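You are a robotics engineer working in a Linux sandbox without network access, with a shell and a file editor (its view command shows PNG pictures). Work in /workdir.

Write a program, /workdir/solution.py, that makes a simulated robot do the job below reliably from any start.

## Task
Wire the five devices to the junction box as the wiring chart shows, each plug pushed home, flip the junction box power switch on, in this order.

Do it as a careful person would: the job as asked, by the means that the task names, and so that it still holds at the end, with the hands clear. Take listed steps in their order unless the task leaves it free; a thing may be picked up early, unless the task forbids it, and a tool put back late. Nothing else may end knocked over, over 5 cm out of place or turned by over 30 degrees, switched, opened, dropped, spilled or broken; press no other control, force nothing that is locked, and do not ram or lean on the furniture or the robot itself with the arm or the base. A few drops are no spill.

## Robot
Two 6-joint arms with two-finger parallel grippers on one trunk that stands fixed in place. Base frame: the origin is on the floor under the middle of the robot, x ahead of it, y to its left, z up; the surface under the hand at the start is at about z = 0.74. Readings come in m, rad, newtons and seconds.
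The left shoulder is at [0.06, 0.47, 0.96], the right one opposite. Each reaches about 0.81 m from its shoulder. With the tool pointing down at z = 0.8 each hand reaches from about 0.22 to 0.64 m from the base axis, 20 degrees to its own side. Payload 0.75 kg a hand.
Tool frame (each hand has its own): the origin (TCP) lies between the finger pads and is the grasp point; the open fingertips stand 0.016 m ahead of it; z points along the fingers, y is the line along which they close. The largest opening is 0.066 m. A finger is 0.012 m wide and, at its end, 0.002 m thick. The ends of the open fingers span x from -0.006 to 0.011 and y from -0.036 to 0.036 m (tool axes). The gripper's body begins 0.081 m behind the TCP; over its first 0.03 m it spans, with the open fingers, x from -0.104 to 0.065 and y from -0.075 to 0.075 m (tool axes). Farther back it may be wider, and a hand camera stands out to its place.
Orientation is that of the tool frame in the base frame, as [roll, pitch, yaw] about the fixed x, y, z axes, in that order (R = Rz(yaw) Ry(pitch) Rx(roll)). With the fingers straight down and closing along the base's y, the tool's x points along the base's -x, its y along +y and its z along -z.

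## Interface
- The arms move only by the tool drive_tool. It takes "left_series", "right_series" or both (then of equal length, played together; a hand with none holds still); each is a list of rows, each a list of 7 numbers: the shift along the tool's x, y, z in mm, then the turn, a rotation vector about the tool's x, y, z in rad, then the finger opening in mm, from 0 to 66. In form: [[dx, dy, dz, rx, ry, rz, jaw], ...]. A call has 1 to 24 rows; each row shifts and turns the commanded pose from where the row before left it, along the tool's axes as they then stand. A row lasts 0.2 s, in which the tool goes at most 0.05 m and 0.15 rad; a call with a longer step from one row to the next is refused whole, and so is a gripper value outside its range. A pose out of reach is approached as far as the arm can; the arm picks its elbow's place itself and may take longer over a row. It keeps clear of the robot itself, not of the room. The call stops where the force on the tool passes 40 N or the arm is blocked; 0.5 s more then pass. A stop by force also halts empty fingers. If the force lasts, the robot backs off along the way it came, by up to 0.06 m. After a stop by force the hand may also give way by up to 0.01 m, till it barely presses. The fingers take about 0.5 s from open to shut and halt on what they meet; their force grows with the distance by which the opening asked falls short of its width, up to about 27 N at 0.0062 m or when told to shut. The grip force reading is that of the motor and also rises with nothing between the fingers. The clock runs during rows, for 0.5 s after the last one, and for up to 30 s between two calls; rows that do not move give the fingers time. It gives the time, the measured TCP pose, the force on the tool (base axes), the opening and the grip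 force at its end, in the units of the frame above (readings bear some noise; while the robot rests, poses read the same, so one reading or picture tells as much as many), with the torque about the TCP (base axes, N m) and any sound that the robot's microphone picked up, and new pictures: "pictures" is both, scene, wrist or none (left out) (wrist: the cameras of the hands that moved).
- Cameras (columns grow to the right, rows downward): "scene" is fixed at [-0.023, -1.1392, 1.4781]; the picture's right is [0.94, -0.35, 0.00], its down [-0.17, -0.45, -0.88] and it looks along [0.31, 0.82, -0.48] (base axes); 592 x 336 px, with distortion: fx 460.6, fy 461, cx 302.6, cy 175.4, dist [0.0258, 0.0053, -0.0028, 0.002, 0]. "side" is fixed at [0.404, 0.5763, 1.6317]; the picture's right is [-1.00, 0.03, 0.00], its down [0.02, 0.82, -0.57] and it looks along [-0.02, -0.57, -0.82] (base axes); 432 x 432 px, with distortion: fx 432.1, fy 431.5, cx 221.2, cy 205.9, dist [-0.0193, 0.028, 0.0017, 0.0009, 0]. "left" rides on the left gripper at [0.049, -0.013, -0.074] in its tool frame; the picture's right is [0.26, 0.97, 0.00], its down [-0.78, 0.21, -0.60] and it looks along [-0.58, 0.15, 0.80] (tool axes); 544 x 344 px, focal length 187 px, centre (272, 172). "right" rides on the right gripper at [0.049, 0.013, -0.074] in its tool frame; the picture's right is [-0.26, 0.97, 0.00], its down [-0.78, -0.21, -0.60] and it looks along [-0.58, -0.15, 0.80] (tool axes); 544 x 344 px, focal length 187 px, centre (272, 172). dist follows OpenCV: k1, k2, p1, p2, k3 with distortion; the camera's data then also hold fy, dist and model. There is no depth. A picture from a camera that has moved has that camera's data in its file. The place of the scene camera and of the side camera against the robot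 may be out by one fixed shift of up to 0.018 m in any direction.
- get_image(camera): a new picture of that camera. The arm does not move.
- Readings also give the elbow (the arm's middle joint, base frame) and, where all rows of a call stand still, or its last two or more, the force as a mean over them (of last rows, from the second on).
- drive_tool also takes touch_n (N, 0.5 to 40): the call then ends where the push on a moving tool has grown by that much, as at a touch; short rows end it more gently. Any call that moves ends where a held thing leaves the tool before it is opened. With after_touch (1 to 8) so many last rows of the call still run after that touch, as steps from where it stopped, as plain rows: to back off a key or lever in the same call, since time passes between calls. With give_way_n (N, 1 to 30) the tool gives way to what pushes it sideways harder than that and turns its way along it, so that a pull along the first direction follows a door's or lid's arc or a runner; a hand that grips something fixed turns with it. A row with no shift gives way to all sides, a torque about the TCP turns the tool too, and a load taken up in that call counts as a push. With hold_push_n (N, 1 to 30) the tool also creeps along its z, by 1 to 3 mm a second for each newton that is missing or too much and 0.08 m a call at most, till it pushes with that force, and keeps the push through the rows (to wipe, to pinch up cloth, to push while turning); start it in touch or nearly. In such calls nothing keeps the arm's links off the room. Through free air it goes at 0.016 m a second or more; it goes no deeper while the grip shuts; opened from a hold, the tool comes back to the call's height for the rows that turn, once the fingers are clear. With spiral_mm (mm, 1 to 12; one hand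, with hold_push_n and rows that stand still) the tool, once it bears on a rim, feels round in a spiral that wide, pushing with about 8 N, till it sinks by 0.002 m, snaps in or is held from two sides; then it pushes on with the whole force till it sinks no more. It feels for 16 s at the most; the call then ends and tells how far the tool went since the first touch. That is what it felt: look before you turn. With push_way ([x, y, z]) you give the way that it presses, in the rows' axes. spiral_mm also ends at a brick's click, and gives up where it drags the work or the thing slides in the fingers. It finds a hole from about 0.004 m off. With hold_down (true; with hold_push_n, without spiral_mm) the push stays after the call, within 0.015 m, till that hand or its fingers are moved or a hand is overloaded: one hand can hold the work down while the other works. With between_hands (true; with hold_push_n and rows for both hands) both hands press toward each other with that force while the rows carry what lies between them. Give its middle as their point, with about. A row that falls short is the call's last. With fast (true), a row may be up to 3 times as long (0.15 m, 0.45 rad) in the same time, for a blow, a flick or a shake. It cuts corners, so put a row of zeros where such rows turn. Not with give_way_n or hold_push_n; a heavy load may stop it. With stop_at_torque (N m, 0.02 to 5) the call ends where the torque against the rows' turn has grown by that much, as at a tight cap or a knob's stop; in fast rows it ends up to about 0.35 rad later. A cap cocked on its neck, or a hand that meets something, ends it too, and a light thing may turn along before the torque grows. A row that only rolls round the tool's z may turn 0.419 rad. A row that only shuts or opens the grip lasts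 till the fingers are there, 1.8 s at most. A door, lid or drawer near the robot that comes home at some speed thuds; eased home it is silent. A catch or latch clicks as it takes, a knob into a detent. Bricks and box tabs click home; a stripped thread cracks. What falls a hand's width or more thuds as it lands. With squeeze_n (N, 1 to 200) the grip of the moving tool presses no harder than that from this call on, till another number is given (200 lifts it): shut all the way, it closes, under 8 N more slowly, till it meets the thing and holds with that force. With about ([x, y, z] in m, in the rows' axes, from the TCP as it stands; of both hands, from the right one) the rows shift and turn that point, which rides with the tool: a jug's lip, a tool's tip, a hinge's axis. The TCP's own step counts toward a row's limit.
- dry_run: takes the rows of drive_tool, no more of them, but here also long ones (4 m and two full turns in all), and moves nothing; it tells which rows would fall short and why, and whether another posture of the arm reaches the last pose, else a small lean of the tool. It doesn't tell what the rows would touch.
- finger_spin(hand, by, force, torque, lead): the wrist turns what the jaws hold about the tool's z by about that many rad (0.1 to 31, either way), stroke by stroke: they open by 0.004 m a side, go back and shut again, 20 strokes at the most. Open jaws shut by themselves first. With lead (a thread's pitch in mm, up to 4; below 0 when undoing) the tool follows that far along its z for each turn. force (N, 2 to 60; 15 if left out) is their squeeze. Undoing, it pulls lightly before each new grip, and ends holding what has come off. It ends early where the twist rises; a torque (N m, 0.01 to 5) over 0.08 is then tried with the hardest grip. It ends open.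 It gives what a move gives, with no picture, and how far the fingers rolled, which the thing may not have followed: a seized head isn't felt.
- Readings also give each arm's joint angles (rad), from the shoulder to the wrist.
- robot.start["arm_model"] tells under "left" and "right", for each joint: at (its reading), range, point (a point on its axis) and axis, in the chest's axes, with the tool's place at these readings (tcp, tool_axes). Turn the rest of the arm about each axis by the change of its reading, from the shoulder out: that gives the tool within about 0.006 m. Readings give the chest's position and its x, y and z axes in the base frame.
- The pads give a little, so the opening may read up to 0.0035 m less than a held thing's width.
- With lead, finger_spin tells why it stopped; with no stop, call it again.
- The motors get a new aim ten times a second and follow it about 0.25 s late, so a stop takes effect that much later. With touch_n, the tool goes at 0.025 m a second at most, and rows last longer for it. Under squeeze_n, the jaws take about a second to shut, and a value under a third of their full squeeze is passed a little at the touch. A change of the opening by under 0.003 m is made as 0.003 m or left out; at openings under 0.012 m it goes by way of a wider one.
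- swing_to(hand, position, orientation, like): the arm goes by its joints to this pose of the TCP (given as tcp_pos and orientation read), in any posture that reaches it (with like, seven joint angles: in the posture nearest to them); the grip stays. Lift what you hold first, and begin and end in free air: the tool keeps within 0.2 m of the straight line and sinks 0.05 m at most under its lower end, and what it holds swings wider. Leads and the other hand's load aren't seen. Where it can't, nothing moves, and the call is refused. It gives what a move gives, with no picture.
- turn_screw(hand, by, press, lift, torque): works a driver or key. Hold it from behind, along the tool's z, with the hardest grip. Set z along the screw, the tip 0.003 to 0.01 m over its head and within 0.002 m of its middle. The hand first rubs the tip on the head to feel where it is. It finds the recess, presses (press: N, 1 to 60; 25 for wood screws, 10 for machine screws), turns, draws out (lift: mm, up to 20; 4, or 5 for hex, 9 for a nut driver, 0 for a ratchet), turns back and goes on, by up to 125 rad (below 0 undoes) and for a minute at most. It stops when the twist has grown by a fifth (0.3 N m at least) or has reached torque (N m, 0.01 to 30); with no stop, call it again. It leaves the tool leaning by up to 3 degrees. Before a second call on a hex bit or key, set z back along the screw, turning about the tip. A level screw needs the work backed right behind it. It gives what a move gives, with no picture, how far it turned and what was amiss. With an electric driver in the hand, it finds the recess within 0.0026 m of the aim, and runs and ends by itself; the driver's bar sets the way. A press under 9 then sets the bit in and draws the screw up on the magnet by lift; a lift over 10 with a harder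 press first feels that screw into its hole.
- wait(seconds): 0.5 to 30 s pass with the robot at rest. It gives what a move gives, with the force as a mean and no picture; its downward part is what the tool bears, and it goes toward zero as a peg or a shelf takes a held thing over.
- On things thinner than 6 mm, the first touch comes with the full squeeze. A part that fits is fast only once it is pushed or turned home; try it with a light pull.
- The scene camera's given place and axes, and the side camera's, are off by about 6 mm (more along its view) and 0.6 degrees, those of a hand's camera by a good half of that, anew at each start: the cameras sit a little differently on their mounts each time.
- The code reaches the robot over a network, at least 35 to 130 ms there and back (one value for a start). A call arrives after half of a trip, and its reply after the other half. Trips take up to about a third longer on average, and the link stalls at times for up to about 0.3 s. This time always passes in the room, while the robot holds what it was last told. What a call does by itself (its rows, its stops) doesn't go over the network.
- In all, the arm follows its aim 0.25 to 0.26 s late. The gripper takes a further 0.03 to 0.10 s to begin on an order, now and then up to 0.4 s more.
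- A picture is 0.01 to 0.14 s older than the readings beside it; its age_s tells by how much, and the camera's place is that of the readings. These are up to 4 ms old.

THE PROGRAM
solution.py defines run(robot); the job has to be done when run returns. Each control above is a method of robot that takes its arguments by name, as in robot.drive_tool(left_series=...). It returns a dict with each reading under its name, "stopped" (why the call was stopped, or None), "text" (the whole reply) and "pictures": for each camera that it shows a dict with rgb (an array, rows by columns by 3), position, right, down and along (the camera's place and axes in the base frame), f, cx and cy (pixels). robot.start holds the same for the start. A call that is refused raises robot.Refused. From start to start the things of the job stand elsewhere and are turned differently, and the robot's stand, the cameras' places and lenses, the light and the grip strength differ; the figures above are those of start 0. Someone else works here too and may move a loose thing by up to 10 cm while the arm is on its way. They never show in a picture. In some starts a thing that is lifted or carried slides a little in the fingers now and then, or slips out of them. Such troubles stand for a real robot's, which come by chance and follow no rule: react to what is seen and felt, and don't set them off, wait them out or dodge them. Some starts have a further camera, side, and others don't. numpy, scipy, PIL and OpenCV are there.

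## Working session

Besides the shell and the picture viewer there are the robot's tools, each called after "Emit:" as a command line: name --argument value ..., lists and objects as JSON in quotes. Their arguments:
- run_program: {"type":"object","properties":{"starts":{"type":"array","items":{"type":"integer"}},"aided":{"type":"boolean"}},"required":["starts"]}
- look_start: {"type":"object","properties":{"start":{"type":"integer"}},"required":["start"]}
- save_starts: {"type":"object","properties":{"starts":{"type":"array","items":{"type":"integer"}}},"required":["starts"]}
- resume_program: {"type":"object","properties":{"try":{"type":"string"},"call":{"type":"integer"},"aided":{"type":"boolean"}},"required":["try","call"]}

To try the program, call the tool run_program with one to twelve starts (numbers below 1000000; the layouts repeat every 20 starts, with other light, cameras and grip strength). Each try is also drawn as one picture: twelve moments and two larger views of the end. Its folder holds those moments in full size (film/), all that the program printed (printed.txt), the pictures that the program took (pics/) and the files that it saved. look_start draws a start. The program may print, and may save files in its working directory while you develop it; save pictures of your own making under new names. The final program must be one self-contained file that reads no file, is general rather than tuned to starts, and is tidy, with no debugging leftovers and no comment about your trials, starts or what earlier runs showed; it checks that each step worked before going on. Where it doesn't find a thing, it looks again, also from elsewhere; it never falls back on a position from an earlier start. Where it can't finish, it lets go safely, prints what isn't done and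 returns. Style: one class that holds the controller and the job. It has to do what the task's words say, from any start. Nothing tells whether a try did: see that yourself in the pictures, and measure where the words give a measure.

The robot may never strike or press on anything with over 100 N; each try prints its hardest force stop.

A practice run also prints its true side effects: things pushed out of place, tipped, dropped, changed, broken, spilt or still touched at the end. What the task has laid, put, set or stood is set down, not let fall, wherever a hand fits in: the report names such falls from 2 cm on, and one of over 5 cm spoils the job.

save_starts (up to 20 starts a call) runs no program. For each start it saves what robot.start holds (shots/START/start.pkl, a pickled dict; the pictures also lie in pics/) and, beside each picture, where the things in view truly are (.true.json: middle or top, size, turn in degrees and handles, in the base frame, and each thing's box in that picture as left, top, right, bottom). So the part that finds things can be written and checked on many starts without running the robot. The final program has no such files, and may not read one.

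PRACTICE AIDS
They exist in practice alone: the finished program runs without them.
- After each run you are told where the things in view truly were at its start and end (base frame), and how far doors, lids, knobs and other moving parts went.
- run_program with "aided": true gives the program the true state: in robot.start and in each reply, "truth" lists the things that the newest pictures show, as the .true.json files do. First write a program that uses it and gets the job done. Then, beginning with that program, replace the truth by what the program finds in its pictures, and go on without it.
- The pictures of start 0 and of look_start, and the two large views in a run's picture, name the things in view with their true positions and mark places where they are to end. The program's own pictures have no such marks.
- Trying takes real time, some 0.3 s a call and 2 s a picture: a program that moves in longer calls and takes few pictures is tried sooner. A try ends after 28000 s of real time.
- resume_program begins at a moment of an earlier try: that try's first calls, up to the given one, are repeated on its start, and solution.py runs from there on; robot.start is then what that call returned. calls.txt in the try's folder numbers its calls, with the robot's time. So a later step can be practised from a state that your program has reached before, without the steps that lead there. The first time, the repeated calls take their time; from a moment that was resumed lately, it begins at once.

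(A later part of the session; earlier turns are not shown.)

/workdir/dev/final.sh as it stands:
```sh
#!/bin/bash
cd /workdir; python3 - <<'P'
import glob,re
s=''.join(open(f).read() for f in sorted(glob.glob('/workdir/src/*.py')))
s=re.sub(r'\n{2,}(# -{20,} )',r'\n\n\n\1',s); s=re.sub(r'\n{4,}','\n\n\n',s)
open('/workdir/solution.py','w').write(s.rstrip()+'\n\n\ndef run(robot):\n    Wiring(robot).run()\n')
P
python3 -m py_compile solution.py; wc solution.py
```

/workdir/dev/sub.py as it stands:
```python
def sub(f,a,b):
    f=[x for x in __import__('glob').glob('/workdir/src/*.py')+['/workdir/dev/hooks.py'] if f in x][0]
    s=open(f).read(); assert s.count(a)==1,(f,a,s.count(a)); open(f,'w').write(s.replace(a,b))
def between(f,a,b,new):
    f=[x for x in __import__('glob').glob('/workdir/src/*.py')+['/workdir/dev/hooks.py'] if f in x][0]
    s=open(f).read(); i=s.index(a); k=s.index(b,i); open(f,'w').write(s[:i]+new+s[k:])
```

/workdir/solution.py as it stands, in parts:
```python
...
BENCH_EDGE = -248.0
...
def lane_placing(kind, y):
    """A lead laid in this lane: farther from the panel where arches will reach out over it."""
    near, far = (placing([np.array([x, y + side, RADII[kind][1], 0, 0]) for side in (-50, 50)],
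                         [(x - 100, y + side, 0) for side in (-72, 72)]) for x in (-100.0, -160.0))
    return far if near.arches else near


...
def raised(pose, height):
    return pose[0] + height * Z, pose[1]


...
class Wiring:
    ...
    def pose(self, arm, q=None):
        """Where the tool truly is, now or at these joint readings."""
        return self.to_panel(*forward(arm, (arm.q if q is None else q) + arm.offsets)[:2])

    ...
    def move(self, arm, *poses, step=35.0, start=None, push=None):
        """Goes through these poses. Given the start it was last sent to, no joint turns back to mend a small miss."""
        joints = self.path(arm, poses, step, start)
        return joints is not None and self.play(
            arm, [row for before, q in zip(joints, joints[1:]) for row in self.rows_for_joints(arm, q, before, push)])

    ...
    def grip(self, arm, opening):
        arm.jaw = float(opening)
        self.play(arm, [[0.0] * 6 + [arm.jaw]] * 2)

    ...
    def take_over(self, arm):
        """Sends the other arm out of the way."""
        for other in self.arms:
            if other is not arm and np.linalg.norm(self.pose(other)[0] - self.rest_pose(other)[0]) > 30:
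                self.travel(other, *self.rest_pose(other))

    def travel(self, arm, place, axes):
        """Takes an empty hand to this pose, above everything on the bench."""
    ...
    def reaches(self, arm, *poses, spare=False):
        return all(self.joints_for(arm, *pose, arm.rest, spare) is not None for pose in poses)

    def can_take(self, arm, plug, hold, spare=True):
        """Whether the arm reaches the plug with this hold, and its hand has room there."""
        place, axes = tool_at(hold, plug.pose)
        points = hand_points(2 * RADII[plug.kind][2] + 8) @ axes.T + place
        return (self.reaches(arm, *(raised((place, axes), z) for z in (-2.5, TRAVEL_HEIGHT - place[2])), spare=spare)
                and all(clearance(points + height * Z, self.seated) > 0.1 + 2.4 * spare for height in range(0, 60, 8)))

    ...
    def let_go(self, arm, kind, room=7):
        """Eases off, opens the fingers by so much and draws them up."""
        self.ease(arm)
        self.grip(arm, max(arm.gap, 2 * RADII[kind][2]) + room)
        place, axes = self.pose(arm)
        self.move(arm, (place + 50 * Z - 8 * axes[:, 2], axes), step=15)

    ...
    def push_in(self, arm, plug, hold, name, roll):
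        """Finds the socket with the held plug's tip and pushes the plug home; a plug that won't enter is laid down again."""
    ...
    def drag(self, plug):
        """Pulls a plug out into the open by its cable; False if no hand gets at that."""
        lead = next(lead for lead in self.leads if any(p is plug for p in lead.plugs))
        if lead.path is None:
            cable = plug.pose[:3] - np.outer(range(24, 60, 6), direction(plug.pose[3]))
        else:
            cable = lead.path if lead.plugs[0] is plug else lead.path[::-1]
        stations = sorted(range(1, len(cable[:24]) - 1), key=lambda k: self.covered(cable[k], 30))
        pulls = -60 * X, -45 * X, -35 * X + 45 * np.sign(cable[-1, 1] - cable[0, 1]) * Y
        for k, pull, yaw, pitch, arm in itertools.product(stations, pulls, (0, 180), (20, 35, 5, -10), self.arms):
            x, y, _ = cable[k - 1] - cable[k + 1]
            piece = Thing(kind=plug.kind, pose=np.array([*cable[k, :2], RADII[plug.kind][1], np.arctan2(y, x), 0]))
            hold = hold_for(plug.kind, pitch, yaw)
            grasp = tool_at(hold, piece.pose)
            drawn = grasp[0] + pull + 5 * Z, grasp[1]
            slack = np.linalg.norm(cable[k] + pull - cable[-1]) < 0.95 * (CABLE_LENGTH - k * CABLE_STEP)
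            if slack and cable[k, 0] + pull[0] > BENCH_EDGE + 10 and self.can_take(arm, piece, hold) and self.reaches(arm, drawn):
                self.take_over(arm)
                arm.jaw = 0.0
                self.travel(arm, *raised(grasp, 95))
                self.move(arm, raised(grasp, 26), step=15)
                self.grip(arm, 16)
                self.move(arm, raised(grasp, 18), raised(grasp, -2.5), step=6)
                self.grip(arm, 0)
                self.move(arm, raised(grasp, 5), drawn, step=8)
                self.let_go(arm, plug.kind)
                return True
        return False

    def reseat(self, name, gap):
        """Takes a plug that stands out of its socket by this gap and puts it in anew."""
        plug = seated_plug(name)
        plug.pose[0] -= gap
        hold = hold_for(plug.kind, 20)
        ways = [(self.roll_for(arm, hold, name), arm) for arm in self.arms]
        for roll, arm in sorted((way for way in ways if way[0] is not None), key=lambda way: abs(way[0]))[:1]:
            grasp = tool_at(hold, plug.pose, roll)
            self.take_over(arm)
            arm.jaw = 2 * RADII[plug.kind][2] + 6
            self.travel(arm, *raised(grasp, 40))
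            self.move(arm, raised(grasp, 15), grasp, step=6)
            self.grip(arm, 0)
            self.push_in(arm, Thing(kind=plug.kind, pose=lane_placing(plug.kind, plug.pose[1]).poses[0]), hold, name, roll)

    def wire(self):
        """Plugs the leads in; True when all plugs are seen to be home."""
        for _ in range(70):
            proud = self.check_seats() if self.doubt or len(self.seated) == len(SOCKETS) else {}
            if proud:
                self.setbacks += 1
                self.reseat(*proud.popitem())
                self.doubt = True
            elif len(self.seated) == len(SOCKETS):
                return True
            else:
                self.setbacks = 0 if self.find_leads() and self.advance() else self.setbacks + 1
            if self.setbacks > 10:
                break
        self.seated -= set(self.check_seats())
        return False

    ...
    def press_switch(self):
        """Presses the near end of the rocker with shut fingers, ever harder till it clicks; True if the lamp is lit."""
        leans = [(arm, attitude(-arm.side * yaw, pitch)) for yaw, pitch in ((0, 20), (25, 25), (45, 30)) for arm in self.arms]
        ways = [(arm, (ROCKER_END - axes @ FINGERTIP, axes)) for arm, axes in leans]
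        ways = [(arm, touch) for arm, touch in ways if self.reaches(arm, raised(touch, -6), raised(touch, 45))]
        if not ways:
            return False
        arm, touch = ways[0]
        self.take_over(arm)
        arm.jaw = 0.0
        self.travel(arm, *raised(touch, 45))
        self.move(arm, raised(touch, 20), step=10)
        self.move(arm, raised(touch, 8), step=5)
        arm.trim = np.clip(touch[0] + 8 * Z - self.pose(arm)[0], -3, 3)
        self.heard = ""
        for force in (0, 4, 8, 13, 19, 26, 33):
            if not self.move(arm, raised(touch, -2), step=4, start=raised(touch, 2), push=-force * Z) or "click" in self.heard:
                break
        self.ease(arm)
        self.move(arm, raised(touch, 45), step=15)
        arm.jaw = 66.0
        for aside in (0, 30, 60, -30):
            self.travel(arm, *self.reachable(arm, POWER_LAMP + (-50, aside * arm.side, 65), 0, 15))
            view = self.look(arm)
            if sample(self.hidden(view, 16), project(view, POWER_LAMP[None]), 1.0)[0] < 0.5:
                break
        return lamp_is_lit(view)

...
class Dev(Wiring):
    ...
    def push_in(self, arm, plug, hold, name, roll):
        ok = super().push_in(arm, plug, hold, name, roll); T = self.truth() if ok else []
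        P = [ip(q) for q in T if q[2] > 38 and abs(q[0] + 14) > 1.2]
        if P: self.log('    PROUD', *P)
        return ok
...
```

```bash
cd /workdir/dev; cat > ed4.py <<'E'
from sub import *
between('g_job','''            if slack and cable[k, 0]''','''    def reseat''','''            if (slack and cable[k, 0] + pull[0] > BENCH_EDGE + 10
                    and self.can_take(arm, piece, hold) and self.reaches(arm, drawn)):
                return self.pull_cable(arm, plug.kind, grasp, drawn)
        return False

    def pull_cable(self, arm, kind, grasp, drawn):
        """Grips a cable with the tool at the first pose and draws it to the second; False if the hand didn't get near."""
        self.take_over(arm)
        arm.jaw = 0.0
        if not (self.travel(arm, *raised(grasp, 95)) and self.move(arm, raised(grasp, 26), step=15)):
            return False
        self.grip(arm, 16)
        if self.move(arm, raised(grasp, 18), raised(grasp, -2.5), step=6):
            self.grip(arm, 0)
            self.move(arm, raised(grasp, 5), drawn, step=8)
        self.let_go(arm, kind)
        return True

''')
between('g_job','''            self.travel(arm, *raised(grasp, 40))''','''    def wire''','''            if self.travel(arm, *raised(grasp, 40)) and self.move(arm, raised(grasp, 15), grasp, step=6):
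                self.grip(arm, 0)
                on_the_bench = Thing(kind=plug.kind, pose=lane_placing(plug.kind, plug.pose[1]).poses[0])
                self.push_in(arm, on_the_bench, hold, name, roll)

''')
sub('g_job','''        self.travel(arm, *raised(touch, 45))
        self.move(arm, raised(touch, 20), step=10)
        self.move(arm, raised(touch, 8), step=5)
''','''        if not (self.travel(arm, *raised(touch, 45)) and self.move(arm, raised(touch, 20), step=10)
                and self.move(arm, raised(touch, 8), step=5)):
            return False
''')
E
python3 ed4.py; ./final.sh; python3 -m pyflakes ../solution.py 2>&1 | head; grep -n -i -E "open\(|pickle|print\(|start [0-9]|trial|debug|truth" ../solution.py; cat ../src/b_panel.py
```

```text
 1644 10826 86612 solution.py
python3.13: No module named pyflakes
1640:        print(f"Not done: {undone}." if undone else "All five devices are wired and the power is on.")

# ---------------------------------------------------------------- the panel's landmarks

DOTS_PER_MM = 6


def tone(rgb):
    return np.sqrt(np.asarray(rgb, np.float32) + 4)


def decal(middle, up, width, height, colour):
    """A flat piece of the panel, seen from the robot's side, with a drawing of it."""
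    image = np.empty((round(height * DOTS_PER_MM), round(width * DOTS_PER_MM), 3), np.float32)
    image[:] = colour
    return Thing(middle=np.array(middle, float), right=-Y, up=up, image=image,
                 mask=np.ones(image.shape[:2], np.float32))


def decal_points(mark):
    rows, columns = mark.mask.shape
    v, u = np.mgrid[:rows, :columns]
    return (mark.middle + (u[..., None] - (columns - 1) / 2) / DOTS_PER_MM * mark.right
            - (v[..., None] - (rows - 1) / 2) / DOTS_PER_MM * mark.up)


def paint(mark, middle, width, height, colour, text=None):
    """Paints a rectangle, or lettering that fills it."""
    offset = decal_points(mark) - middle
    u, v = offset @ mark.right / width + 0.5, 0.5 - offset @ mark.up / height
    cover = ((u >= 0) & (u <= 1) & (v >= 0) & (v <= 1)).astype(np.float32)
    if text:
        ink = np.zeros((160, 300), np.uint8)
        cv2.putText(ink, text, (20, 130), cv2.FONT_HERSHEY_SIMPLEX, 4, 255, 19, cv2.LINE_AA)
        left, top, w, h = cv2.boundingRect(ink)
        if text.endswith("1"):
            cv2.line(ink, (left + w - 40, 130), (left + w + 14, 130), 255, 19)
            left, top, w, h = cv2.boundingRect(ink)
        cover *= sample(ink.astype(np.float32) / 255, np.stack([left + u * w, top + v * h], -1))
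    mark.image += cover[..., None] * (np.float32(colour) - mark.image)


def socket_decal(name, margin=6.0):
    y, kind, face = SOCKETS[name]
    radius = HOLE_RADIUS[kind]
    mark = decal((0, y, SOCKET_Z), Z, 2 * (radius + margin), 2 * (radius + margin), face)
    distance = np.linalg.norm(decal_points(mark) - mark.middle, axis=-1)
    mark.image[distance < radius + 1.3] = (100, 105, 110)
    mark.image[distance < radius] = (8, 10, 18)
    mark.mask[distance > radius + margin] = 0
    return mark


def paint_box_top(mark):
    for name in CHART:
        paint(mark, (9.8, SOCKETS[name][0] - 0.3, BOX_TOP), 20.0, 12.4, (235, 235, 235), name)
    paint(mark, (41.7, 45.3, BOX_TOP), 71.6, 17.8, (235, 235, 235))
    paint(mark, (41.7, 45.3, BOX_TOP), 61.0, 6.0, (190, 190, 190))
    paint(mark, (56.0, 45.3, BOX_TOP), 35.0, 9.0, (190, 190, 190))
    paint(mark, (51.0, -40.0, BOX_TOP), 23.0, 36.0, (220, 20, 20))
    return mark


def box_top_decal():
    mark = decal((34, 0, BOX_TOP), X, 190, 66, (65, 68, 72))
    return paint_box_top(mark)


def landmarks():
    """The sockets, their labels and the ends of the box's name plate."""
    marks = [socket_decal(name) for name in SOCKETS]
    for name in CHART:
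        y = SOCKETS[name][0]
        front = decal((0, y, 63.5), Z, 25, 16, SOCKETS[name][2])
        paint(front, (0, y - 0.35, 65.0), 18.2, 11.0, (150, 155, 155), name)
        marks += [front, paint_box_top(decal((11.5, y, BOX_TOP), X, 28, 18, (65, 68, 72)))]
    for y in (76.0, 15.5):
        marks.append(paint_box_top(decal((40.0, y, BOX_TOP), X, 24, 26, (65, 68, 72))))
    return marks


def match_decal(view, mark, reach, hidden=None):
    """Looks for the mark within reach pixels of where it is expected; gives (score, pixel) or None."""
    to_camera = view.place - mark.middle
    pixel = project(view, mark.middle)
    rows, columns = view.tone.shape[:2]
    if (unit(to_camera) @ np.cross(mark.right, mark.up) < 0.3 or -to_camera @ view.axes[:, 2] < 30
            or not (8 < pixel[0] < columns - 8 and 8 < pixel[1] < rows - 8)):
        return None
    spread = 2 * pixel_gradient(view, mark.middle) @ np.c_[mark.right, -mark.up] / DOTS_PER_MM
    half = (np.array(mark.mask.shape[::-1]) - 1) / 2
    size = np.ceil(np.abs(spread) @ half).astype(int) + 1
    if size.max() > 120 or np.linalg.svd(spread)[1][1] * DOTS_PER_MM < 0.6:
        return None
    warp = np.c_[2 * spread, 2 * size + 0.5 - 2 * spread @ half]
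    shape = tuple(2 * size + 1)
    drawn, mask = (cv2.resize(cv2.warpAffine(a, warp, (2 * shape[0], 2 * shape[1]), borderMode=border), shape,
                              interpolation=cv2.INTER_AREA)
                   for a, border in ((mark.image, cv2.BORDER_REPLICATE), (mark.mask, cv2.BORDER_CONSTANT)))
    drawn = tone(cv2.GaussianBlur(drawn, (0, 0), 1.3))
    pad = size + round(2 * reach)
    grid = pixel + np.stack(np.meshgrid(np.arange(-pad[0], pad[0] + 1), np.arange(-pad[1], pad[1] + 1)), -1) / 2
    mask = (mask > 0.9).astype(np.float32)
    whole = mask.sum()
    if hidden is not None:
        inner = grid[pad[1] - size[1]:pad[1] + size[1] + 1, pad[0] - size[0]:pad[0] + size[0] + 1]
        mask *= sample(hidden, inner, 1.0) < 0.1
    if mask.sum() < max(0.5 * whole, 60):
        return None
    score = np.nan_to_num(cv2.matchTemplate(sample(view.tone, grid), drawn, cv2.TM_CCOEFF_NORMED, mask=mask),
                          posinf=0.0, neginf=0.0)
    best, place = peak(score)
    shift = place - (pad - size)
    return None if np.abs(shift).max() >= round(2 * reach) else (best, pixel + shift / 2)


def find_box_top(view, hidden):
    """Searches for the box's top over camera tilts; gives the score, the tilted view and the panel's origin."""
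    top = box_top_decal()
    step = 2.5
    drawn = tone(cv2.resize(top.image, None, fx=1 / (step * DOTS_PER_MM), fy=1 / (step * DOTS_PER_MM),
                            interpolation=cv2.INTER_AREA))
    drawn = cv2.GaussianBlur(drawn, (0, 0), 0.8)
    x, y = np.mgrid[720:340:-step, 450:-450:-step]
    level = np.stack([x, y, np.full(x.shape, 740 + BOX_TOP)], -1)
    image = cv2.GaussianBlur(view.tone, (0, 0), 1.0)
    image[hidden > 0.5] = tone((65, 68, 72))
    found = []
    for tilt in itertools.product(np.radians([-6, -3, 0, 3, 6]), repeat=3):
        tilted = Thing(**{**vars(view), "axes": rotation(tilt) @ view.axes})
        score, place = peak(cv2.matchTemplate(sample(image, project(tilted, level), 8.0), drawn, cv2.TM_CCOEFF_NORMED))
        column, row = place + (np.array(drawn.shape[1::-1]) - 1) / 2
        found.append((score, tilted, level[0, 0] - step * (row * X + column * Y) - top.middle))
    return max(found, key=lambda f: f[0])


# ---------------------------------------------------------------- the fingers

# Edges of a finger near its tip (mm in the tool frame, y from the pad), and which way they face.
FINGER_EDGES = [((-2.0, 0.2, 14.1), (-16.3, 4.1, -25.0), 16, -1), ((5.6, 0.0, 15.8), (0.9, 0.0, 15.8), 4, -1),
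                ((8.2, 3.3, 14.2), (12.8, 12.3, -7.4), 12, 1)]
# Its parts, each a hull of stations: x, z, and the inner and outer y.
FINGER_PARTS = [[(-2.3, 16, 0, 2.6), (8.3, 16, 0, 2.6), (11, -10, 3, 15), (15, -31, 5.5, 24), (-21, -38, 5.5, 26)],
                [(16.5, -32, 5.5, 26.5), (24.5, -43, 6.5, 29.5), (25, -52, 7, 30), (20, -57, 7, 30), (-30, -54, 7, 30),
                 (-21, -38, 5.5, 26)],
                [(19, -57, 7, 30), (-24, -57, 7, 30), (12, -78, 7, 30), (-24, -78, 7, 30)]]


def finger_corners(part, side, gap):
    return np.array([(x, side * (gap / 2 + y), z) for x, z, *across in part for y in across])


def finger_mask(view, gap, margin=4):
    """1 where the fingers hide the scene; the view is in the tool frame."""
    mask = np.zeros(view.tone.shape[:2], np.uint8)
    for side, part in itertools.product((1, -1), FINGER_PARTS):
        corners = project(view, finger_corners(part, side, gap))
        cv2.fillConvexPoly(mask, cv2.convexHull(corners.round().astype(np.int32)), 1)
    return cv2.dilate(mask, np.ones((2 * margin + 1,) * 2, np.uint8)).astype(np.float32)


def edge_offsets(image, pixels, normals, reach, weigh=None):
    """How far along each normal the image rises most steeply, and by how much it rises."""
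    steps = np.arange(-reach - 1, reach + 1.01, 0.25)
    profile = sample(image, pixels[:, None] + steps[:, None] * normals[:, None])
    rise, steps = profile[:, 8:] - profile[:, :-8], steps[4:-4]
    best = (rise * (weigh(profile[:, :-8]) if weigh else 1)).argmax(1)
    height = rise[np.arange(len(best)), best]
    weight = np.maximum(rise - 0.7 * height[:, None], 0) * (np.abs(steps - steps[best, None]) < 1.6)
    return weight @ steps / (weight.sum(1) + 1e-9), height


def fit_mount(view, gap):
    """Moves the view (tool frame) till the open fingers' edges lie on their outline; gives the share that fits."""
    points, tangents, signs = [], [], []
    for side, (a, b, count, sign) in itertools.product((1, -1), FINGER_EDGES):
        points.append((np.linspace(a, b, count) + gap / 2 * Y) * (1, side, 1))
        tangents.append(np.tile(np.subtract(b, a) * (1, side, 1), (count, 1)))
        signs.append(np.full(count, sign * side))
    points, tangents, signs = map(np.concatenate, (points, tangents, signs))
    image = cv2.GaussianBlur(view.tone.max(2), (0, 0), 0.6)
    prior, moved = 1 / np.array([3.5, 3.5, 3.5, 0.006, 0.006, 0.006]) ** 2, np.zeros(6)
    for reach in (26, 26, 18, 12, 8, 5, 3, 2, 2):
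        pixels, gradient = project(view, points), pixel_gradient(view, points)
        along = unit(np.einsum("nij,nj->ni", gradient, tangents))
        normals = np.c_[along[:, 1], -along[:, 0]] * signs[:, None]
        offset, height = edge_offsets(image, pixels, normals, reach, lambda inside: inside < 9)
        pull = np.einsum("ni,nij->nj", normals, gradient)
        j = np.c_[-pull, np.cross(pull, points - view.place)]
        step = np.zeros(6)
        for _ in range(6):
            weight = (height > 1.5) / (1 + ((offset - j @ step) / (0.2 * reach)) ** 2) / 0.25
            step = np.linalg.solve(j.T @ (j * weight[:, None]) + np.diag(prior), j.T @ (weight * offset) - prior * moved)
        moved += step
        view.place, view.axes = view.place + step[:3], rotation(step[3:]) @ view.axes
    return np.mean((height > 1.5) & (np.abs(offset) < 0.7))


def resect(view, points, pixels, tolerance):
    """Moves the view a little so that the points fall on their pixels."""
    prior, moved = 1 / np.array([15, 15, 8, 0.06, 0.06, 0.06]) ** 2, np.zeros(6)
    for _ in range(6):
        gradient, error = pixel_gradient(view, points), pixels - project(view, points)
        j = np.concatenate([-gradient, np.cross(gradient, (points - view.place)[:, None])], -1).reshape(-1, 6)
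        weight = np.repeat(4 / (1 + (error ** 2).sum(1) / tolerance ** 2), 2)
        step = np.linalg.solve(j.T @ (j * weight[:, None]) + np.diag(prior), j.T @ (weight * error.ravel()) - prior * moved)
        moved += step
        view.place, view.axes = view.place + step[:3], rotation(step[3:]) @ view.axes


def lamp_is_lit(view):
    """Whether the power lamp is much brighter than the box's top about it."""
    circle = np.array([(np.cos(a), np.sin(a), 0) for a in np.linspace(0, 2 * np.pi, 16, False)])
    lamp, top = (np.median(sample(view.rgb, project(view, POWER_LAMP + radius * circle)).mean(-1)) for radius in (1.5, 10))
    return lamp > min(1.6 * top, 200)
```

```bash
cd /workdir; python3 - <<'E'
import ast,re,builtins
s=open('solution.py').read(); t=ast.parse(s)
defs=[n.name for n in ast.walk(t) if isinstance(n,(ast.FunctionDef,ast.ClassDef))]+[x.id for n in t.body if isinstance(n,ast.Assign) for tg in n.targets for x in ast.walk(tg) if isinstance(x,ast.Name)]
print('unused',[d for d in defs if len(re.findall(r'\b'+d+r'\b',s))<2]); print('classes',[n.name for n in ast.walk(t) if isinstance(n,ast.ClassDef)], max(map(len,s.split('\n'))))
E
cp solution.py dev/final_a.py; md5sum solution.py
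```

```text
unused ['__init__']
classes ['Wiring'] 128
458cbee5c1dc667bf72e328ae2a04716  solution.py
```

Emit:
run_program --starts '[137,139,140,152,141,142]'

```text
start 137: the program ran to its end; ended at 920 s after 649 calls; force stops 0; side effects: none; picture: runs/044_start137/film.png
truly, at the start (base frame, m): yellow lead middle [0.293, 0.42, 0.743]; yellow plug middle [0.406, 0.429, 0.747], turned -116.0 degrees; yellow plug middle [0.355, 0.325, 0.747], turned -116.0 degrees; black lead middle [0.252, -0.02, 0.745]; black plug middle [0.348, 0.034, 0.748], turned -92.0 degrees; black plug middle [0.35, -0.079, 0.748], turned -92.0 degrees; yellow lead middle [0.258, -0.298, 0.743]; yellow plug middle [0.321, -0.204, 0.747], turned -64.0 degrees; yellow plug middle [0.371, -0.309, 0.747], turned -64.0 degrees; black lead middle [0.285, 0.252, 0.743]; black plug middle [0.395, 0.273, 0.748], turned -110.0 degrees; black plug middle [0.356, 0.164, 0.748], turned -110.0 degrees; yellow lead middle [0.312, -0.089, 0.743]; yellow plug middle [0.401, -0.02, 0.747], turned -83.0 degrees; yellow plug middle [0.414, -0.135, 0.747], turned -83.0 degrees; junction box power switch middle [0.516, 0.01, 0.819], turned to -7.0 degrees (shut -7.0, open 7.0)
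truly, at the end (base frame, m): yellow lead middle [0.365, 0.17, 0.77]; yellow plug middle [0.456, 0.255, 0.786], turned -90.0 degrees; yellow plug middle [0.456, 0.086, 0.786], turned -90.0 degrees; black lead middle [0.377, -0.103, 0.773]; black plug middle [0.456, 0.014, 0.786], turned -90.0 degrees; black plug middle [0.456, -0.22, 0.786], turned -90.0 degrees; yellow lead middle [0.37, -0.053, 0.774]; yellow plug middle [0.456, 0.049, 0.786], turned -88.0 degrees; yellow plug middle [0.456, -0.155, 0.786], turned -90.0 degrees; black lead middle [0.372, 0.082, 0.77]; black plug middle [0.456, 0.188, 0.786], turned -90.0 degrees; black plug middle [0.456, -0.022, 0.786], turned -90.0 degrees; yellow lead middle [0.372, 0.016, 0.768]; yellow plug middle [0.456, 0.122, 0.786], turned -89.0 degrees; yellow plug middle [0.456, -0.088, 0.786], turned -90.0 degrees; junction box power switch middle [0.516, 0.01, 0.819], turned to 7.0 degrees (shut -7.0, open 7.0)
truly, parts that move: junction box power switch turns from -7 (shut) to 7 (open) degrees: -7 at the start, -7 to 7 on the way, 7 at the end
All five devices are wired and the power is on.

start 139: the program ran to its end; ended at 1038 s after 679 calls; force stops 0; side effects: none; picture: runs/044_start139/film.png
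truly, at the start (base frame, m): yellow lead middle [0.335, 0.471, 0.743]; yellow plug middle [0.426, 0.538, 0.747], turned -85.0 degrees; yellow plug middle [0.437, 0.423, 0.747], turned -84.0 degrees; black lead middle [0.376, 0.147, 0.744]; black plug middle [0.486, 0.106, 0.748], turned -137.0 degrees; black plug middle [0.399, 0.049, 0.748], turned -129.0 degrees; yellow lead middle [0.382, -0.22, 0.743]; yellow plug middle [0.441, -0.124, 0.747], turned -63.0 degrees; yellow plug middle [0.495, -0.227, 0.747], turned -62.0 degrees; black lead middle [0.294, 0.228, 0.744]; black plug middle [0.408, 0.266, 0.748], turned -98.0 degrees; black plug middle [0.368, 0.141, 0.749], turned -109.0 degrees; yellow lead middle [0.365, 0.15, 0.743]; yellow plug middle [0.463, 0.208, 0.747], turned -90.0 degrees; yellow plug middle [0.462, 0.092, 0.747], turned -90.0 degrees; junction box power switch middle [0.566, 0.11, 0.819], turned to -7.0 degrees (shut -7.0, open 7.0)
truly, at the end (base frame, m): yellow lead middle [0.415, 0.27, 0.769]; yellow plug middle [0.506, 0.355, 0.785], turned -90.0 degrees; yellow plug middle [0.506, 0.186, 0.786], turned -91.0 degrees; black lead middle [0.427, -0.004, 0.772]; black plug middle [0.505, 0.113, 0.787], turned -88.0 degrees; black plug middle [0.506, -0.12, 0.786], turned -90.0 degrees; yellow lead middle [0.419, 0.048, 0.774]; yellow plug middle [0.506, 0.15, 0.785], turned -90.0 degrees; yellow plug middle [0.505, -0.055, 0.785], turned -90.0 degrees; black lead middle [0.422, 0.181, 0.771]; black plug middle [0.506, 0.288, 0.786], turned -90.0 degrees; black plug middle [0.506, 0.078, 0.786], turned -90.0 degrees; yellow lead middle [0.422, 0.117, 0.767]; yellow plug middle [0.506, 0.222, 0.786], turned -90.0 degrees; yellow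 plug middle [0.505, 0.012, 0.786], turned -91.0 degrees; junction box power switch middle [0.566, 0.11, 0.819], turned to 7.0 degrees (shut -7.0, open 7.0)
truly, parts that move: junction box power switch turns from -7 (shut) to 7 (open) degrees: -7 at the start, -7 to 7 on the way, 7 at the end
All five devices are wired and the power is on.

start 140: the program ran to its end; ended at 779 s after 533 calls; force stops 0; side effects: none; picture: runs/044_start140/film.png
truly, at the start (base frame, m): yellow lead middle [0.315, 0.275, 0.743]; yellow plug middle [0.381, 0.366, 0.747], turned -67.0 degrees; yellow plug middle [0.426, 0.26, 0.747], turned -67.0 degrees; black lead middle [0.304, -0.065, 0.745]; black plug middle [0.415, -0.05, 0.748], turned -113.0 degrees; black plug middle [0.375, -0.151, 0.748], turned -110.0 degrees; yellow lead middle [0.304, -0.424, 0.743]; yellow plug middle [0.399, -0.363, 0.747], turned -88.0 degrees; yellow plug middle [0.402, -0.479, 0.747], turned -88.0 degrees; black lead middle [0.239, 0.057, 0.744]; black plug middle [0.348, 0.089, 0.748], turned -106.0 degrees; black plug middle [0.317, -0.026, 0.749], turned -105.0 degrees; yellow lead middle [0.297, -0.05, 0.743]; yellow plug middle [0.382, 0.02, 0.747], turned -83.0 degrees; yellow plug middle [0.404, -0.095, 0.747], turned -84.0 degrees; junction box power switch middle [0.516, -0.09, 0.819], turned to -7.0 degrees (shut -7.0, open 7.0)
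truly, at the end (base frame, m): yellow lead middle [0.364, 0.07, 0.771]; yellow plug middle [0.456, 0.155, 0.786], turned -90.0 degrees; yellow plug middle [0.455, -0.014, 0.786], turned -90.0 degrees; black lead middle [0.377, -0.204, 0.772]; black plug middle [0.456, -0.086, 0.786], turned -89.0 degrees; black plug middle [0.456, -0.32, 0.785], turned -90.0 degrees; yellow lead middle [0.37, -0.154, 0.776]; yellow plug middle [0.456, -0.05, 0.786], turned -89.0 degrees; yellow plug middle [0.456, -0.255, 0.786], turned -90.0 degrees; black lead middle [0.371, -0.018, 0.772]; black plug middle [0.456, 0.088, 0.786], turned -89.0 degrees; black plug middle [0.456, -0.122, 0.786], turned -90.0 degrees; yellow lead middle [0.372, -0.083, 0.769]; yellow plug middle [0.456, 0.022, 0.786], turned -90.0 degrees; yellow plug middle [0.456, -0.188, 0.786], turned -90.0 degrees; junction box power switch middle [0.516, -0.09, 0.819], turned to 7.0 degrees (shut -7.0, open 7.0)
truly, parts that move: junction box power switch turns from -7 (shut) to 7 (open) degrees: -7 at the start, -7 to 7 on the way, 7 at the end
All five devices are wired and the power is on.

start 152: the program ran to its end; ended at 785 s after 557 calls; force stops 0; side effects: none; picture: runs/044_start152/film.png
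truly, at the start (base frame, m): yellow lead middle [0.316, 0.244, 0.743]; yellow plug middle [0.413, 0.303, 0.747], turned -88.0 degrees; yellow plug middle [0.413, 0.187, 0.747], turned -91.0 degrees; black lead middle [0.34, -0.04, 0.743]; black plug middle [0.403, 0.053, 0.748], turned -65.0 degrees; black plug middle [0.452, -0.052, 0.748], turned -65.0 degrees; yellow lead middle [0.328, -0.275, 0.743]; yellow plug middle [0.44, -0.257, 0.747], turned -112.0 degrees; yellow plug middle [0.397, -0.365, 0.747], turned -112.0 degrees; black lead middle [0.305, 0.202, 0.745]; black plug middle [0.398, 0.266, 0.748], turned -85.0 degrees; black plug middle [0.406, 0.153, 0.748], turned -85.0 degrees; yellow lead middle [0.34, 0.056, 0.745]; yellow plug middle [0.439, 0.11, 0.747], turned -92.0 degrees; yellow plug middle [0.435, -0.006, 0.747], turned -93.0 degrees; junction box power switch middle [0.566, 0.01, 0.819], turned to -7.0 degrees (shut -7.0, open 7.0)
truly, at the end (base frame, m): yellow lead middle [0.415, 0.17, 0.77]; yellow plug middle [0.506, 0.255, 0.786], turned -90.0 degrees; yellow plug middle [0.505, 0.086, 0.786], turned -90.0 degrees; black lead middle [0.427, -0.103, 0.771]; black plug middle [0.506, 0.014, 0.786], turned -89.0 degrees; black plug middle [0.506, -0.22, 0.786], turned -90.0 degrees; yellow lead middle [0.42, -0.053, 0.774]; yellow plug middle [0.506, 0.049, 0.786], turned -88.0 degrees; yellow plug middle [0.506, -0.155, 0.786], turned -90.0 degrees; black lead middle [0.421, 0.084, 0.776]; black plug middle [0.506, 0.188, 0.786], turned -90.0 degrees; black plug middle [0.506, -0.022, 0.786], turned -91.0 degrees; yellow lead middle [0.421, 0.018, 0.77]; yellow plug middle [0.506, 0.122, 0.786], turned -89.0 degrees; yellow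 plug middle [0.506, -0.088, 0.786], turned -91.0 degrees; junction box power switch middle [0.566, 0.01, 0.819], turned to 7.0 degrees (shut -7.0, open 7.0)
truly, parts that move: junction box power switch turns from -7 (shut) to 7 (open) degrees: -7 at the start, -7 to 7 on the way, 7 at the end
All five devices are wired and the power is on.

start 141: the program ran to its end; ended at 641 s after 458 calls; force stops 0; side effects: none; picture: runs/044_start141/film.png
truly, at the start (base frame, m): yellow lead middle [0.331, 0.373, 0.743]; yellow plug middle [0.38, 0.475, 0.747], turned -57.0 degrees; yellow plug middle [0.444, 0.378, 0.747], turned -57.0 degrees; black lead middle [0.306, -0.133, 0.743]; black plug middle [0.391, -0.059, 0.748], turned -80.0 degrees; black plug middle [0.412, -0.173, 0.748], turned -80.0 degrees; yellow lead middle [0.237, -0.226, 0.744]; yellow plug middle [0.319, -0.147, 0.747], turned -76.0 degrees; yellow plug middle [0.344, -0.261, 0.747], turned -77.0 degrees; black lead middle [0.252, 0.249, 0.743]; black plug middle [0.361, 0.277, 0.748], turned -106.0 degrees; black plug middle [0.329, 0.166, 0.748], turned -106.0 degrees; yellow lead middle [0.304, 0.041, 0.743]; yellow plug middle [0.388, 0.116, 0.747], turned -79.0 degrees; yellow plug middle [0.41, 0.002, 0.747], turned -79.0 degrees; junction box power switch middle [0.516, 0.01, 0.819], turned to -7.0 degrees (shut -7.0, open 7.0)
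truly, at the end (base frame, m): yellow lead middle [0.365, 0.17, 0.772]; yellow plug middle [0.456, 0.255, 0.786], turned -90.0 degrees; yellow plug middle [0.456, 0.086, 0.786], turned -90.0 degrees; black lead middle [0.378, -0.103, 0.771]; black plug middle [0.456, 0.014, 0.786], turned -90.0 degrees; black plug middle [0.456, -0.22, 0.786], turned -90.0 degrees; yellow lead middle [0.37, -0.051, 0.775]; yellow plug middle [0.456, 0.05, 0.786], turned -90.0 degrees; yellow plug middle [0.456, -0.155, 0.786], turned -90.0 degrees; black lead middle [0.371, 0.082, 0.772]; black plug middle [0.456, 0.188, 0.786], turned -90.0 degrees; black plug middle [0.456, -0.022, 0.786], turned -90.0 degrees; yellow lead middle [0.371, 0.017, 0.77]; yellow plug middle [0.456, 0.122, 0.786], turned -89.0 degrees; yellow plug middle [0.456, -0.088, 0.786], turned -90.0 degrees; junction box power switch middle [0.516, 0.01, 0.819], turned to 7.0 degrees (shut -7.0, open 7.0)
truly, parts that move: junction box power switch turns from -7 (shut) to 7 (open) degrees: -7 at the start, -7 to 7 on the way, 7 at the end
All five devices are wired and the power is on.

start 142: the program ran to its end; ended at 691 s after 486 calls; force stops 0; side effects: none; picture: runs/044_start142/film.png
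truly, at the start (base frame, m): yellow lead middle [0.323, 0.299, 0.743]; yellow plug middle [0.423, 0.351, 0.747], turned -93.0 degrees; yellow plug middle [0.416, 0.235, 0.747], turned -93.0 degrees; black lead middle [0.265, -0.144, 0.743]; black plug middle [0.343, -0.062, 0.748], turned -75.0 degrees; black plug middle [0.374, -0.174, 0.748], turned -74.0 degrees; yellow lead middle [0.288, -0.277, 0.743]; yellow plug middle [0.381, -0.214, 0.747], turned -87.0 degrees; yellow plug middle [0.387, -0.33, 0.747], turned -87.0 degrees; black lead middle [0.291, 0.169, 0.744]; black plug middle [0.351, 0.265, 0.748], turned -62.0 degrees; black plug middle [0.404, 0.162, 0.748], turned -63.0 degrees; yellow lead middle [0.301, 0.007, 0.743]; yellow plug middle [0.359, 0.104, 0.747], turned -62.0 degrees; yellow plug middle [0.413, 0.002, 0.747], turned -62.0 degrees; junction box power switch middle [0.516, 0.01, 0.819], turned to -7.0 degrees (shut -7.0, open 7.0)
truly, at the end (base frame, m): yellow lead middle [0.365, 0.17, 0.771]; yellow plug middle [0.456, 0.255, 0.786], turned -90.0 degrees; yellow plug middle [0.456, 0.086, 0.786], turned -90.0 degrees; black lead middle [0.376, -0.105, 0.773]; black plug middle [0.456, 0.013, 0.786], turned -88.0 degrees; black plug middle [0.456, -0.22, 0.786], turned -90.0 degrees; yellow lead middle [0.37, -0.053, 0.776]; yellow plug middle [0.456, 0.05, 0.786], turned -90.0 degrees; yellow plug middle [0.456, -0.155, 0.786], turned -90.0 degrees; black lead middle [0.371, 0.082, 0.772]; black plug middle [0.456, 0.188, 0.786], turned -89.0 degrees; black plug middle [0.456, -0.022, 0.786], turned -91.0 degrees; yellow lead middle [0.372, 0.017, 0.769]; yellow plug middle [0.456, 0.122, 0.786], turned -90.0 degrees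; yellow plug middle [0.455, -0.088, 0.786], turned -90.0 degrees; junction box power switch middle [0.516, 0.01, 0.819], turned to 7.0 degrees (shut -7.0, open 7.0)
truly, parts that move: junction box power switch turns from -7 (shut) to 7 (open) degrees: -7 at the start, -7 to 7 on the way, 7 at the end
All five devices are wired and the power is on.
```

```bash
cd /workdir; md5sum solution.py dev/final_a.py; ls runs | tail -8; for r in runs/044_*; do echo $r $(cat $r/printed.txt) $(grep -c -i "stopped" $r/calls.txt); done; head -5 runs/044_start137/calls.txt; grep -h -i -E "stopp|thud|pop|slip|left the" runs/044_*/calls.txt | head
```

```text
458cbee5c1dc667bf72e328ae2a04716  solution.py
458cbee5c1dc667bf72e328ae2a04716  dev/final_a.py
042_start136
043_start112
044_start137
044_start139
044_start140
044_start141
044_start142
044_start152
runs/044_start137 All five devices are wired and the power is on. 0
runs/044_start139 All five devices are wired and the power is on. 0
runs/044_start140 All five devices are wired and the power is on. 0
runs/044_start141 All five devices are wired and the power is on. 0
runs/044_start142 All five devices are wired and the power is on. 0
runs/044_start152 All five devices are wired and the power is on. 0
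1 2.1 s swing_to
2 4.2 s swing_to
3 4.3 s get_image
4 7.1 s drive_tool
5 7.2 s get_image
```

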